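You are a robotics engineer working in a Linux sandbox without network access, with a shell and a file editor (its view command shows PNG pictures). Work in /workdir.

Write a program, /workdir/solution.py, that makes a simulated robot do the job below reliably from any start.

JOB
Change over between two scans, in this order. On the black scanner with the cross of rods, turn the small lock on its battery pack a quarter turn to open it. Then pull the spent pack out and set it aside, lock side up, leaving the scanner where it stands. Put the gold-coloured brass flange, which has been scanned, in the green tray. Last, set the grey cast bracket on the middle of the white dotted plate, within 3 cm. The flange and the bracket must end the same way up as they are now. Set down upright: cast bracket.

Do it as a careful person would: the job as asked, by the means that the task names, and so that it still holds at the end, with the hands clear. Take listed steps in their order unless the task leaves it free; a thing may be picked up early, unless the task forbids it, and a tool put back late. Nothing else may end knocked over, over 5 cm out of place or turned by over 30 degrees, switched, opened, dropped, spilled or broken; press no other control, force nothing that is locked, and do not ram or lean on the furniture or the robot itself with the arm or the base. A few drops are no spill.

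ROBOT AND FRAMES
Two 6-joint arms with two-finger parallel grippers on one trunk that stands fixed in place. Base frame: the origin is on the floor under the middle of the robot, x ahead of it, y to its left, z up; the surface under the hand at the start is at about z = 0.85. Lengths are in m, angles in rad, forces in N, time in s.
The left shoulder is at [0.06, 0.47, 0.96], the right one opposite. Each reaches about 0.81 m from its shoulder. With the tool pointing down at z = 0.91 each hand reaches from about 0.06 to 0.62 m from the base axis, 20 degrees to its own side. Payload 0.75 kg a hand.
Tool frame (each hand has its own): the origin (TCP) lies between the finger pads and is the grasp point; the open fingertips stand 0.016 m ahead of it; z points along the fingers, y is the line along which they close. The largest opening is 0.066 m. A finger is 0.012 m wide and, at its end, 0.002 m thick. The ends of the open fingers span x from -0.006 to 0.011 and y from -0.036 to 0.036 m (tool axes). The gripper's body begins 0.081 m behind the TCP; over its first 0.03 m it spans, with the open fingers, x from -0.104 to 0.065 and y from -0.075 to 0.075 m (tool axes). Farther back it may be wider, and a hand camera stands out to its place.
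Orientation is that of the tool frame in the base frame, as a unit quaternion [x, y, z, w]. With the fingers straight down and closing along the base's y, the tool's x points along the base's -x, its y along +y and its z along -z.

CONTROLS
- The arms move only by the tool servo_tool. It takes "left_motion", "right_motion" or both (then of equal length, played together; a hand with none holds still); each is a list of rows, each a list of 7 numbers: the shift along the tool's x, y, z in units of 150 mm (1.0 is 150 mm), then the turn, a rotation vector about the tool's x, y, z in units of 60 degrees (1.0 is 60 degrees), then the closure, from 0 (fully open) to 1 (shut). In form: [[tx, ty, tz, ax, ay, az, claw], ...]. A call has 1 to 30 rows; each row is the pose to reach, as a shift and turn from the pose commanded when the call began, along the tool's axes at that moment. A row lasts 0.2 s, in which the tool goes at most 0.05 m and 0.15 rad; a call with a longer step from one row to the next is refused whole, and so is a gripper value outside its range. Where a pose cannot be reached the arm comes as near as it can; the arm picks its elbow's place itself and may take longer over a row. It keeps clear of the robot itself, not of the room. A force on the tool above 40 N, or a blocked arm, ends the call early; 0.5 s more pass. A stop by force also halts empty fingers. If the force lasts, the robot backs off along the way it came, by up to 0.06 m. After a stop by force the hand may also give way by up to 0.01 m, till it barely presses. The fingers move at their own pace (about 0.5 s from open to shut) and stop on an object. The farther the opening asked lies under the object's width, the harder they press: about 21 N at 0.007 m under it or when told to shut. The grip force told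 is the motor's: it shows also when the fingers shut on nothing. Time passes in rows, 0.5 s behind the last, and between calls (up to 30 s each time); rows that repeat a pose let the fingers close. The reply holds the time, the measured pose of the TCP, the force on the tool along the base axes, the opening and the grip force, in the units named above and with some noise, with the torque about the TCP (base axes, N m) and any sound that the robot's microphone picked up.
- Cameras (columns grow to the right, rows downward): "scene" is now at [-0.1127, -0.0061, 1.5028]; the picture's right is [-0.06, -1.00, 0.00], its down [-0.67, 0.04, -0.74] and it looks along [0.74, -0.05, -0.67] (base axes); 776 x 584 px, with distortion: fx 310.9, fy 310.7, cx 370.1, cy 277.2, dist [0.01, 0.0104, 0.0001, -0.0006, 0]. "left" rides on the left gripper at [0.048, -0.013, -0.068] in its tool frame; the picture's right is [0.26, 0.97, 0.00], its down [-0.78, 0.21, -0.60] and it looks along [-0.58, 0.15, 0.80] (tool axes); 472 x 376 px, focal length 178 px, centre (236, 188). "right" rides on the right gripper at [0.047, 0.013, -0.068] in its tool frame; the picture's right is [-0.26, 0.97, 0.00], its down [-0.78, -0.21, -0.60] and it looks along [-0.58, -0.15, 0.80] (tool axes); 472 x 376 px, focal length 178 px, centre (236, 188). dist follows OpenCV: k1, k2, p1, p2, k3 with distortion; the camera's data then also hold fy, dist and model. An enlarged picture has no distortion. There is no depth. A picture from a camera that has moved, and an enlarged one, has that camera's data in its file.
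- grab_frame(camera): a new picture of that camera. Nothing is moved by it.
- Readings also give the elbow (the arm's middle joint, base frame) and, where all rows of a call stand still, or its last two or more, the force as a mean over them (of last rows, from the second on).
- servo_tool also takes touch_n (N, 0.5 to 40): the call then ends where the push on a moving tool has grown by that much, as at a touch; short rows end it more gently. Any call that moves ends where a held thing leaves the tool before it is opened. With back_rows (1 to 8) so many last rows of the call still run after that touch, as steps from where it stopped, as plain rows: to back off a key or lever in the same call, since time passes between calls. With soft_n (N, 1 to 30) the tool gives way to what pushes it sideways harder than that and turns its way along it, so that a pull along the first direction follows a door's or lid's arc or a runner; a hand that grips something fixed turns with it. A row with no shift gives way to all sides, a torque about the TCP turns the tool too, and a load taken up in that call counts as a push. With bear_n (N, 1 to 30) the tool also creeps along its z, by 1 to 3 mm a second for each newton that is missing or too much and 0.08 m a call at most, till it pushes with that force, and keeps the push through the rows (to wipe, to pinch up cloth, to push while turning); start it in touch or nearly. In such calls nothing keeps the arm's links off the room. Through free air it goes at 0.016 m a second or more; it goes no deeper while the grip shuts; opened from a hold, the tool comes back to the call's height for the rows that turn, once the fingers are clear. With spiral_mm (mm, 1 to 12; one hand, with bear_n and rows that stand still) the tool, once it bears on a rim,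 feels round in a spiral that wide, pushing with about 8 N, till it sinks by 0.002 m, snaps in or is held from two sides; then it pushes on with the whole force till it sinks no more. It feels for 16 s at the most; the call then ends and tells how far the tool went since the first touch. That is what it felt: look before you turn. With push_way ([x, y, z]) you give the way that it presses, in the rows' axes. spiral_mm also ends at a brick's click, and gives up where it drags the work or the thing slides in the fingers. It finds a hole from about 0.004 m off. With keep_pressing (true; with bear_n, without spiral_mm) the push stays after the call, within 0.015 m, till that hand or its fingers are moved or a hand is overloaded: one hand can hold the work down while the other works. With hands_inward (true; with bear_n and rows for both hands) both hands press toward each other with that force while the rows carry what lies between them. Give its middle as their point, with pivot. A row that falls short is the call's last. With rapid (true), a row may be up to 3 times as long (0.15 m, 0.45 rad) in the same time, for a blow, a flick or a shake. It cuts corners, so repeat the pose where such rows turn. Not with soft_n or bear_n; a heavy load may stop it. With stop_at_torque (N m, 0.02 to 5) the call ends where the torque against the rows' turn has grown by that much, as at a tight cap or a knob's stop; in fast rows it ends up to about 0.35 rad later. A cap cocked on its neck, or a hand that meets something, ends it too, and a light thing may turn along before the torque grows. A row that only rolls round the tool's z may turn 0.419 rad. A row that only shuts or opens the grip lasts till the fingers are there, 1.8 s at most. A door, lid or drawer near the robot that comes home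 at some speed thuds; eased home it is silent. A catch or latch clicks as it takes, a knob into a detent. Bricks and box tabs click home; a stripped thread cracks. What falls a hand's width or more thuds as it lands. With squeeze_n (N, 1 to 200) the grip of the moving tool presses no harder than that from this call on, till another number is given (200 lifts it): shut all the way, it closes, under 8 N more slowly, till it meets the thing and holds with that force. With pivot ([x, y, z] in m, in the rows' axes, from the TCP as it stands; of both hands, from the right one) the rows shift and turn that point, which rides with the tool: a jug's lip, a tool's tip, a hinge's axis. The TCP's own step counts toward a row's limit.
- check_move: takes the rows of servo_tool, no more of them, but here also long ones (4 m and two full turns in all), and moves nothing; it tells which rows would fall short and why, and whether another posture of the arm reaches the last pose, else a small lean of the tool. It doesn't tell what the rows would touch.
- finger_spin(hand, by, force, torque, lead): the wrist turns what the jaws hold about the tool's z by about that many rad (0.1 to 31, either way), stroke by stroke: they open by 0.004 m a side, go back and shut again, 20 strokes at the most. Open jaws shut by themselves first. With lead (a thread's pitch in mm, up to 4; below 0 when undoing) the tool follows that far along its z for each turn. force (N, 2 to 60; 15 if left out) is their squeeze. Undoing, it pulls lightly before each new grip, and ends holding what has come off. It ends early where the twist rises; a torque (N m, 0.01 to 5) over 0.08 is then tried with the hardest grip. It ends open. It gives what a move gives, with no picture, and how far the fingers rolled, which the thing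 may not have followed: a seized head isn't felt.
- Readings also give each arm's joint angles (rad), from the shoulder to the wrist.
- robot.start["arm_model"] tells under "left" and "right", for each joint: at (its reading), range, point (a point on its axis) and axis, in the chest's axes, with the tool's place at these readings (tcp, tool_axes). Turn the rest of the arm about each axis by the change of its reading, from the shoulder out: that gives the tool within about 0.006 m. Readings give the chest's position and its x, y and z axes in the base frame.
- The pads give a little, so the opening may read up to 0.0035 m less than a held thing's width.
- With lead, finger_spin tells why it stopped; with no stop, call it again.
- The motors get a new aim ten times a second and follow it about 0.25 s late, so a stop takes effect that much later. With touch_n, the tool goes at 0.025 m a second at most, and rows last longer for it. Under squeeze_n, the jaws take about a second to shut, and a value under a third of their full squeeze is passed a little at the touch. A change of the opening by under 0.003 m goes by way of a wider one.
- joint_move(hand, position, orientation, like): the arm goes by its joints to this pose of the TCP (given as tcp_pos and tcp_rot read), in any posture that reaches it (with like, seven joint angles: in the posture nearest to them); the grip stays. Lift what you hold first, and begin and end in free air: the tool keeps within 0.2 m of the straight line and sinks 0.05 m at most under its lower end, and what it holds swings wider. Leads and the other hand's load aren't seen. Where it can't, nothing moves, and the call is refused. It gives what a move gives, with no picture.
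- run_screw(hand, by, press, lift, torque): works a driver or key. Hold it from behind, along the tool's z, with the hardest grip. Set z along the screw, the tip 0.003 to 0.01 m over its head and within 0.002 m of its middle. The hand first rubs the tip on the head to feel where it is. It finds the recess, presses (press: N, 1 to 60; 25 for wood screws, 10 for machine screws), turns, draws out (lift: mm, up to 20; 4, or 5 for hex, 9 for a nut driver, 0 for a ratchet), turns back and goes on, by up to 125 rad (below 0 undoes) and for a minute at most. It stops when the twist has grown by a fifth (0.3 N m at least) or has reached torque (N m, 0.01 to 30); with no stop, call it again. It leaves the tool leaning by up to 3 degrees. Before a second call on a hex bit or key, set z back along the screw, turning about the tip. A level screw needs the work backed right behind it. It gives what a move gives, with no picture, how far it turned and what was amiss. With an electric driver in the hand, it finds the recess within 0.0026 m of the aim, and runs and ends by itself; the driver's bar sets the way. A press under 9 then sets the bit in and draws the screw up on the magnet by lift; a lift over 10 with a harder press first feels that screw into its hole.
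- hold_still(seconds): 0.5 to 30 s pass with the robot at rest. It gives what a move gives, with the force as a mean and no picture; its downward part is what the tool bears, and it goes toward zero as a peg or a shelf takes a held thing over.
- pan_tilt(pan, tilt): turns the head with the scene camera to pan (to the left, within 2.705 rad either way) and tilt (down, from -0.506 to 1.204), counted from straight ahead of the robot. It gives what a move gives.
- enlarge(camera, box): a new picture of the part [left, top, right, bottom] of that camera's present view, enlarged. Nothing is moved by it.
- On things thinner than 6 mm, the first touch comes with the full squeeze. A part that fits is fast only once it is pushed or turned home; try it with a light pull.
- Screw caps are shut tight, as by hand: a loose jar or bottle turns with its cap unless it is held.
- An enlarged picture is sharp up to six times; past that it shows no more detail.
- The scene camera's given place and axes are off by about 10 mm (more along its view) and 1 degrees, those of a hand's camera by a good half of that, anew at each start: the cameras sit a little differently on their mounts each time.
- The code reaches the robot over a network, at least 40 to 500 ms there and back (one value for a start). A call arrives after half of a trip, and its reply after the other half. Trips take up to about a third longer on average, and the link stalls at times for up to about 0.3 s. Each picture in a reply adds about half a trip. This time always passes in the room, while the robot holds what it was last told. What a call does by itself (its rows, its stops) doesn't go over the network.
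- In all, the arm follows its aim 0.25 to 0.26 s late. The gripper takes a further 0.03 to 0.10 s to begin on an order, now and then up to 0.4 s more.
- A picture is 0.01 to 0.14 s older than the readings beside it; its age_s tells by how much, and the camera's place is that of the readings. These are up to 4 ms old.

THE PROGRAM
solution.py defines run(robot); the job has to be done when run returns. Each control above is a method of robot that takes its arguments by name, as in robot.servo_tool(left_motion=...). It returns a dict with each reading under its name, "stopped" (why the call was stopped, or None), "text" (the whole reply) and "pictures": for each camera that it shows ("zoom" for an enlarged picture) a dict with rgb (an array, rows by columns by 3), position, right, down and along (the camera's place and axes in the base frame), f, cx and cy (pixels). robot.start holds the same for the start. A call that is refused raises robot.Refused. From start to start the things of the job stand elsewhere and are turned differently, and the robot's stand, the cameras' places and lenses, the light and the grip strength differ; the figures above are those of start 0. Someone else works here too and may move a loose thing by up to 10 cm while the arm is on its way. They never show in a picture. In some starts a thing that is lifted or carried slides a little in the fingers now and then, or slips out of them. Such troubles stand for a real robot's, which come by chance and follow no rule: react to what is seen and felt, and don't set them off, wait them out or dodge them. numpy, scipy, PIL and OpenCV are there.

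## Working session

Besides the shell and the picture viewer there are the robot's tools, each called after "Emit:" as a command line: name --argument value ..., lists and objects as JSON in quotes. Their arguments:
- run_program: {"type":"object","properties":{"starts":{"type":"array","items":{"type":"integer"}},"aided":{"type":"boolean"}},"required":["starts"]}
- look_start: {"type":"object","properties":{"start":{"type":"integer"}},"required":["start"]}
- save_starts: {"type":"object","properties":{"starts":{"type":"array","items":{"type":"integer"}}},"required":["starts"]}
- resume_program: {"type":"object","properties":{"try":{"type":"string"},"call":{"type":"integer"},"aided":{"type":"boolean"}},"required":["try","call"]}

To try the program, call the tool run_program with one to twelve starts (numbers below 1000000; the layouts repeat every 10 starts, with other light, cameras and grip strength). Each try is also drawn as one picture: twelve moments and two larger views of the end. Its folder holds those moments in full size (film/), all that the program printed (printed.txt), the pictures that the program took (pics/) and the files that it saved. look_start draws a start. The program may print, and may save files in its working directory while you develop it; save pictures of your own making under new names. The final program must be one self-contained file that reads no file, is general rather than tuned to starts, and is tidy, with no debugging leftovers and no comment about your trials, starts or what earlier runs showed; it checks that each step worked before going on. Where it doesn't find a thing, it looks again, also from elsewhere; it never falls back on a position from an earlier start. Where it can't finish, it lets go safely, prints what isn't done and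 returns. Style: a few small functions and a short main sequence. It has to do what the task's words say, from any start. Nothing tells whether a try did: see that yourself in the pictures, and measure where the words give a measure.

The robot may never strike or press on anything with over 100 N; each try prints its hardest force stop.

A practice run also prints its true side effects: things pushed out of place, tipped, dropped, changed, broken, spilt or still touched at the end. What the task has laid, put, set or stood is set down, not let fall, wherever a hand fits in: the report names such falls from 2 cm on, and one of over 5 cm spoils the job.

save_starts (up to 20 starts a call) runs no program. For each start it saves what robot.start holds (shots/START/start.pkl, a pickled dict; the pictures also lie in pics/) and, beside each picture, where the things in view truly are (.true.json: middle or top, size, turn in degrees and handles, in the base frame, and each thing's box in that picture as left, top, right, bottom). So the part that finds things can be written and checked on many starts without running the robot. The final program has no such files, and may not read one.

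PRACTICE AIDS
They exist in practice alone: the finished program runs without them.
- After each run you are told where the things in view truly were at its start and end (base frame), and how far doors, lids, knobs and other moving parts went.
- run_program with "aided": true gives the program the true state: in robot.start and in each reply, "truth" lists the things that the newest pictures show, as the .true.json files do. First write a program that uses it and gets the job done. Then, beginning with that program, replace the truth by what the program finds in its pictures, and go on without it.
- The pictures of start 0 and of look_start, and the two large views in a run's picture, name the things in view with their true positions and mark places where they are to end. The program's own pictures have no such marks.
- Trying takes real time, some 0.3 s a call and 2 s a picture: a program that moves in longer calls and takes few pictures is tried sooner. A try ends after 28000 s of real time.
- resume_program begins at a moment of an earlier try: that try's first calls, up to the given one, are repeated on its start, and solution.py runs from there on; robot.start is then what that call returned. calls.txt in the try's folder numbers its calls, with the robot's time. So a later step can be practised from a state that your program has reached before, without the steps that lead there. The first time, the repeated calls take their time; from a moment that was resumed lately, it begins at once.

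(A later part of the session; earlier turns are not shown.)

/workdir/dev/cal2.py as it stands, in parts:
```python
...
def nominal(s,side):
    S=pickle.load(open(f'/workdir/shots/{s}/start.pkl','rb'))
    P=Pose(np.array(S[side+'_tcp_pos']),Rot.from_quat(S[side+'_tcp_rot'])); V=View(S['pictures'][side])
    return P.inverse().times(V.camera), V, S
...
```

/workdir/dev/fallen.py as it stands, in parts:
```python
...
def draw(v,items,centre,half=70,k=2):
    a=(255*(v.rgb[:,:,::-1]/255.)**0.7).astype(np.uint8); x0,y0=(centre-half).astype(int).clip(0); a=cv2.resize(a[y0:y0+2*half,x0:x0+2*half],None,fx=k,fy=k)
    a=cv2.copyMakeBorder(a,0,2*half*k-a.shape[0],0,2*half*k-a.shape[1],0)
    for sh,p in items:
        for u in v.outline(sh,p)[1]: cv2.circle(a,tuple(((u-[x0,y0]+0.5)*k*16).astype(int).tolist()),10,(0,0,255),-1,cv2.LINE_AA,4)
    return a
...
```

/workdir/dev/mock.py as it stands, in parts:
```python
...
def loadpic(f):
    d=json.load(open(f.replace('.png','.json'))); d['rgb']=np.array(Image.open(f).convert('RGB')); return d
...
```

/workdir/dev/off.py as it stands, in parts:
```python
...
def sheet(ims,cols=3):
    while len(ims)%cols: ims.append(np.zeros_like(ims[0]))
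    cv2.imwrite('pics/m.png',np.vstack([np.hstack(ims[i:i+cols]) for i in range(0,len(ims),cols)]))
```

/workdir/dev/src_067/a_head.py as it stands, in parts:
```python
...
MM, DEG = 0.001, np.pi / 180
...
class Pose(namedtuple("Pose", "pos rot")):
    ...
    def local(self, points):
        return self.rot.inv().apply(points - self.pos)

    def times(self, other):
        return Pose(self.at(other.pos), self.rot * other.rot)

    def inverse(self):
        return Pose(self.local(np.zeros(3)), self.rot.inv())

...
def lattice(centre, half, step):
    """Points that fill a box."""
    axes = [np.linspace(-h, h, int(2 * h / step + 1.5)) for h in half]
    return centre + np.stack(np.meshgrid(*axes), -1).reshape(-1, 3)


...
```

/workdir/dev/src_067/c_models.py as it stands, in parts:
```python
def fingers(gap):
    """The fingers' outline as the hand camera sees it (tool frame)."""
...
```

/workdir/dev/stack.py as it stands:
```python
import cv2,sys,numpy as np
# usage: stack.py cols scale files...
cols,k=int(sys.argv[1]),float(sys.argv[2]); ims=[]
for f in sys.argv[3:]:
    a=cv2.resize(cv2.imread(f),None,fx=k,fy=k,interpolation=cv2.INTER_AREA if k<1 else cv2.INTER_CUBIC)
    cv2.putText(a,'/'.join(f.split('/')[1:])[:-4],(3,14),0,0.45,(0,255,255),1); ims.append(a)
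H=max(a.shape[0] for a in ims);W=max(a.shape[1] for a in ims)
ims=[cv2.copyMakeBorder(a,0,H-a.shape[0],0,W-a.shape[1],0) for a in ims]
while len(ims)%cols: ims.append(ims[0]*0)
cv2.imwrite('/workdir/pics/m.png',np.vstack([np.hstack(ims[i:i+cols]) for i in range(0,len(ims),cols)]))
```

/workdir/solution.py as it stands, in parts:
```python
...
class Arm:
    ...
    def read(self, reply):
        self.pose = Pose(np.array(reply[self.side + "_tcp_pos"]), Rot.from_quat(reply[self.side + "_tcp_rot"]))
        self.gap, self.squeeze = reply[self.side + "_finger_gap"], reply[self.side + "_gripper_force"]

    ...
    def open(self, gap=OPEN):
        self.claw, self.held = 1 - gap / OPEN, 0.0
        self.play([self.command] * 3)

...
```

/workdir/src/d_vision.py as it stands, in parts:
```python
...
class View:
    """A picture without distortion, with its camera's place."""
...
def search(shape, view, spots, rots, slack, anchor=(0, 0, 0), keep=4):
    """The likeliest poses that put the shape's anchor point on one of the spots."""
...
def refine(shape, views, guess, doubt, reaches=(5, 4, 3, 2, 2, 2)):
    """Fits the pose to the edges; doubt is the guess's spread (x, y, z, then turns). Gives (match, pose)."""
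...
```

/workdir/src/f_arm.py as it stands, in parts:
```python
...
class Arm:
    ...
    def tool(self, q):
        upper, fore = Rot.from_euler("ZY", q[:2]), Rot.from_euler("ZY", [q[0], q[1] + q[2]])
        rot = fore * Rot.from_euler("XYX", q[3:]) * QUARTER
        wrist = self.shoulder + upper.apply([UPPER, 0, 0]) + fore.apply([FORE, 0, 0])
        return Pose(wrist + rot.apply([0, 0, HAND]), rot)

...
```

View /workdir/pics/m1.png

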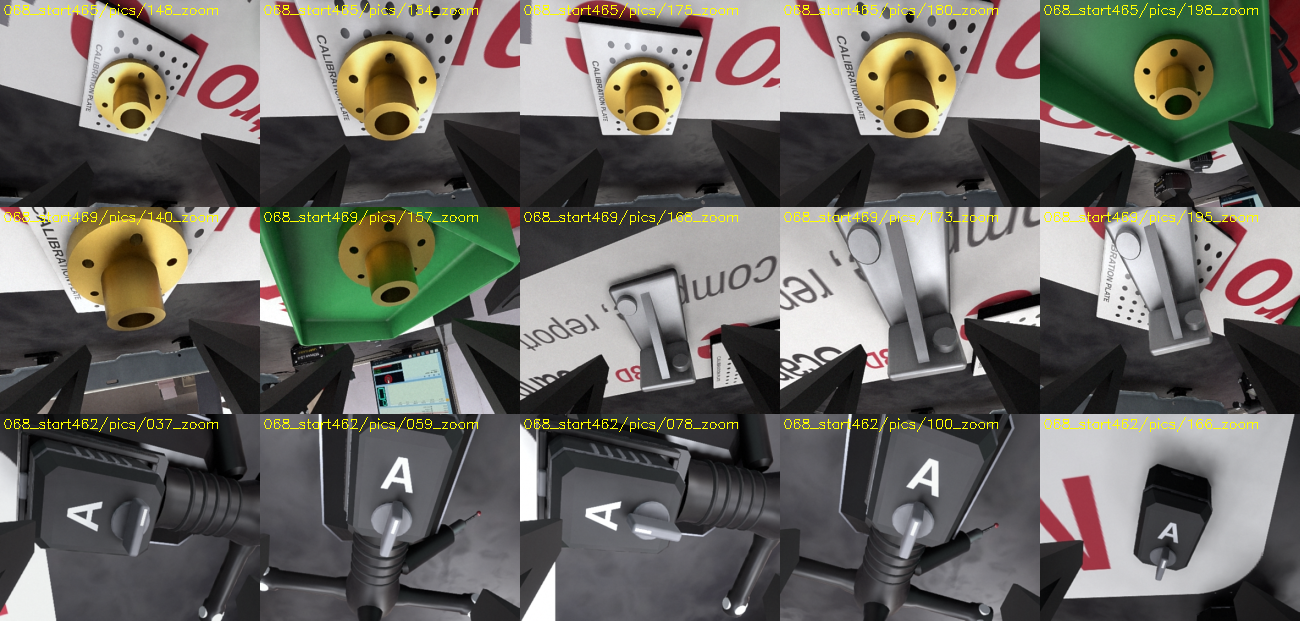

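```bash
cd /workdir && A=runs/069_start473/pics; B=runs/069_start483/pics; C=runs/069_start474/pics; D=runs/068_start469/pics; python3 dev/stack.py 5 0.55 $A/134_zoom.png $A/138_zoom.png $A/154_zoom.png $A/159_zoom.png $A/177_zoom.png $B/176_zoom.png $B/182_zoom.png $B/205_zoom.png $B/210_zoom.png $B/231_zoom.png $C/006_zoom.png $C/010_zoom.png $C/014_zoom.png $D/216_zoom.png $D/242_zoom.png; cp pics/m.png pics/m1.png
cat > dev/cal5.py <<'E'
import sys; sys.path.insert(0,'/workdir/dev')
from cal2 import *
N=nominal(0,'left')[0]; sh=fingers(0.066); ims=[]
for n in (6,10,14):
    d='/workdir/runs/069_start474/pics/'
    f=max(f for f in glob.glob(d+'0*_left.png') if int(f[len(d):][:3])<n)
    w=View(loadpic(f)); z=View(loadpic(d+f'{n:03d}_zoom.png')); tool=w.camera.times(N.inverse())
    g=search(sh,w,lattice(tool.pos,[0.03]*3,MM),[tool.rot],2)
    fits=sorted((refine(sh,[w,z],p,[6*MM]*3+[0.6*DEG]*3) for p in g),key=lambda f:-f[0])
    print([(round(m,2),(tool.local(p.pos)*1000).round(1)) for m,p in fits]); ims+=[draw(w,[(sh,fits[0][1])],0.9)]
sheet(ims,3)
E
python3 dev/cal5.py
```

```text
[(np.float64(0.57), array([ 8.8,  2.5, -4.4])), (np.float64(0.49), array([ 10.6,  -1.4, -11.1])), (np.float64(0.43), array([ 4.6, -0.5,  9. ])), (np.float64(0.27), array([ 2.5, 12.6, 23.5]))]
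[(np.float64(0.55), array([ 8.3,  2. , -4.7])), (np.float64(0.43), array([ 10.4,  -1.7, -11.5])), (np.float64(0.3), array([-2.4, -4.8, 24.4])), (np.float64(0.26), array([-24.4,  25.1, -18.9]))]
[(np.float64(0.47), array([ 13.4,   5.1, -19.1])), (np.float64(0.47), array([ 9. ,  1.9, -3. ])), (np.float64(0.37), array([-2.4, -3.4, 27.2])), (np.float64(0.35), array([-6.3, -5.2, 37.2]))]
```

View /workdir/pics/m1.png

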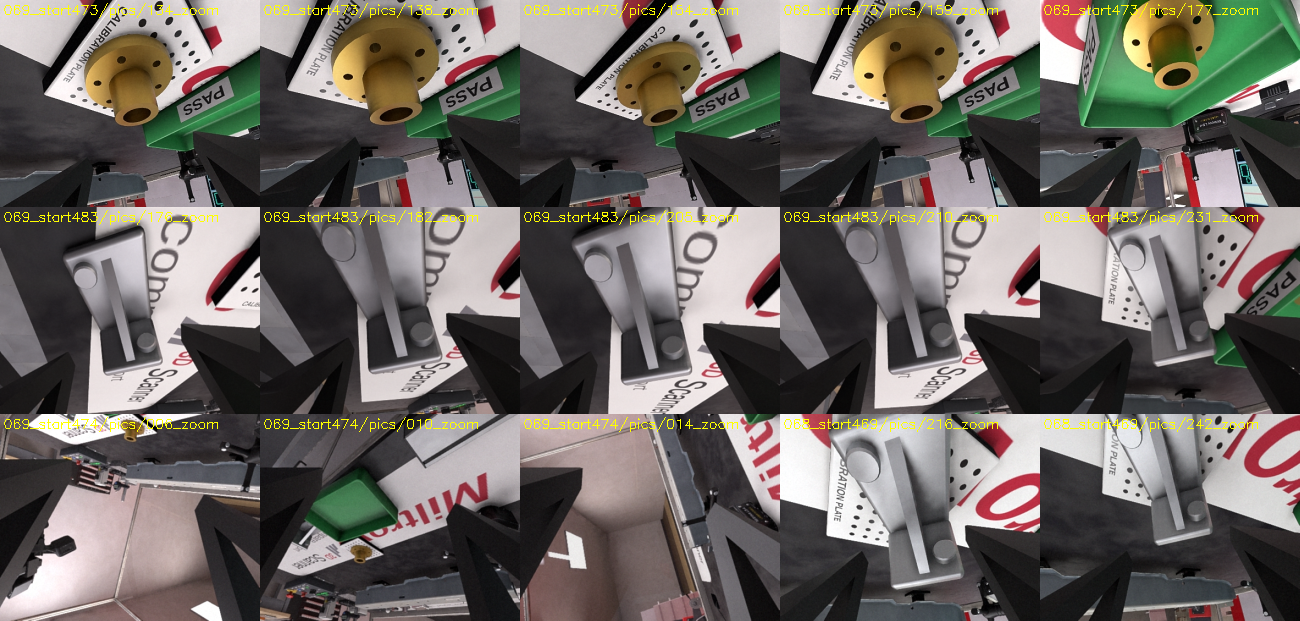

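View /workdir/pics/m.png

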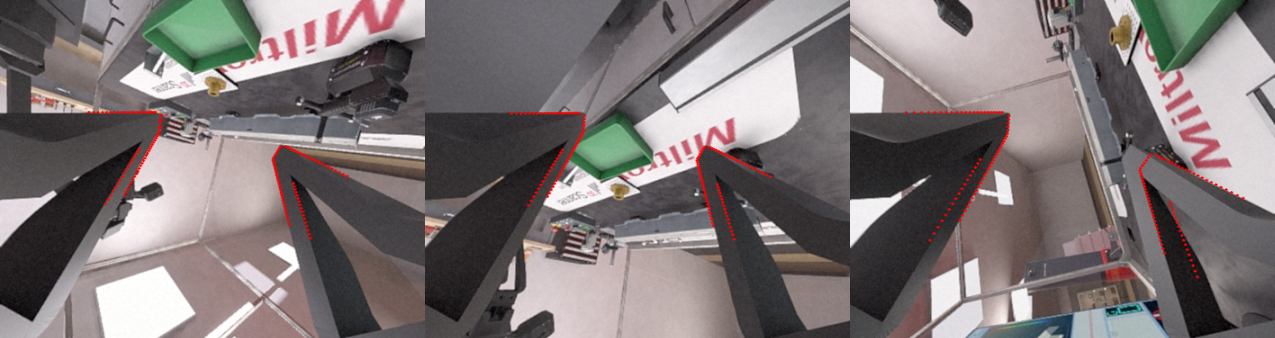

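```bash
cd /workdir && cmp solution.py runs/069_start484/solution.py && cmp solution.py runs/068_start460/solution.py && echo same; grep -nE "log\(|dump\(|state\(|pickle|imwrite|truth|debug|TODO|\bstart [0-9]|trial" solution.py; grep -n "print(\|^import\|^from" solution.py; grep -n "#" solution.py | cut -c1-140 | awk -F'#' '{print $2}' | head -50; python3 - <<'E'
import ast,re
s=open('/workdir/solution.py').read(); t=ast.parse(s)
names=[n.name for n in ast.walk(t) if isinstance(n,(ast.FunctionDef,ast.ClassDef))]
print('unused:',[n for n in names if len(re.findall(r'\b'+n+r'\b',s))<2 and not n.startswith('__')])
E
```

```text
same
7:import contextlib
8:import itertools
9:from collections import namedtuple
11:import cv2
12:import numpy as np
13:from scipy import ndimage
14:from scipy.spatial import ConvexHull
15:from scipy.spatial.transform import Rotation as Rot
1133:            print(f"Stopped: {trouble}. Not done: {', '.join(name for _, name in steps[done:])}.")
1135:    print("The change-over is done.")
 ---------------------------------------------------------------- edge models (in mm)
 Scanner and pack: origin on the pack's top under the lock, y toward the letter A and away from the rods.
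 The other things: origin under their middle.
 ---------------------------------------------------------------- pictures
 within a tile this wide the shape looks much the same
 ---------------------------------------------------------------- the things
 standing on the bench tells its distance better than its size does
 ---------------------------------------------------------------- arms
 link lengths
 shoulder to wrist, finger gap
 the hands travel above everything on the bench
 how far each joint trails its command
 how far each joint is turned at most
 the wrist's bend below which it may flip over
 the elbow's bend below which friction reads as a great force
 from afar, the pack's ends look alike
 the wing may hide the letter, the tray's wall the flange
 ---------------------------------------------------------------- planning
 the part of the fingers that grips
 fingers and their rail
 cameras
 wrist
 ---------------------------------------------------------------- the job
 the pack, while it is still in the scanner
 the first step may only take up the joints' play
 back into the scanner
 a fall can turn the lock back
unused: ['run']
```

View /workdir/runs/069_start473/film.png

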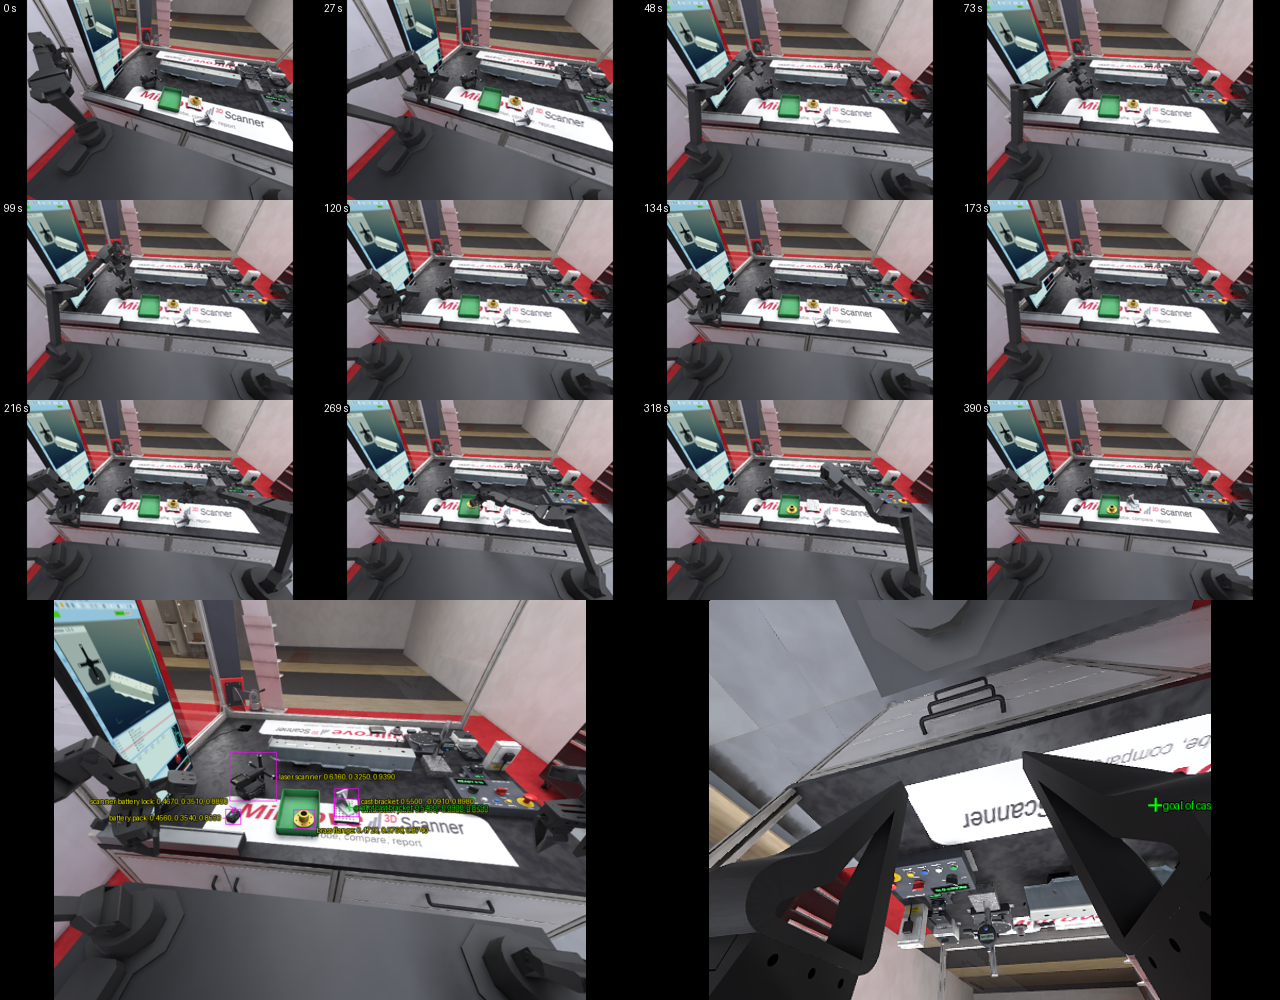

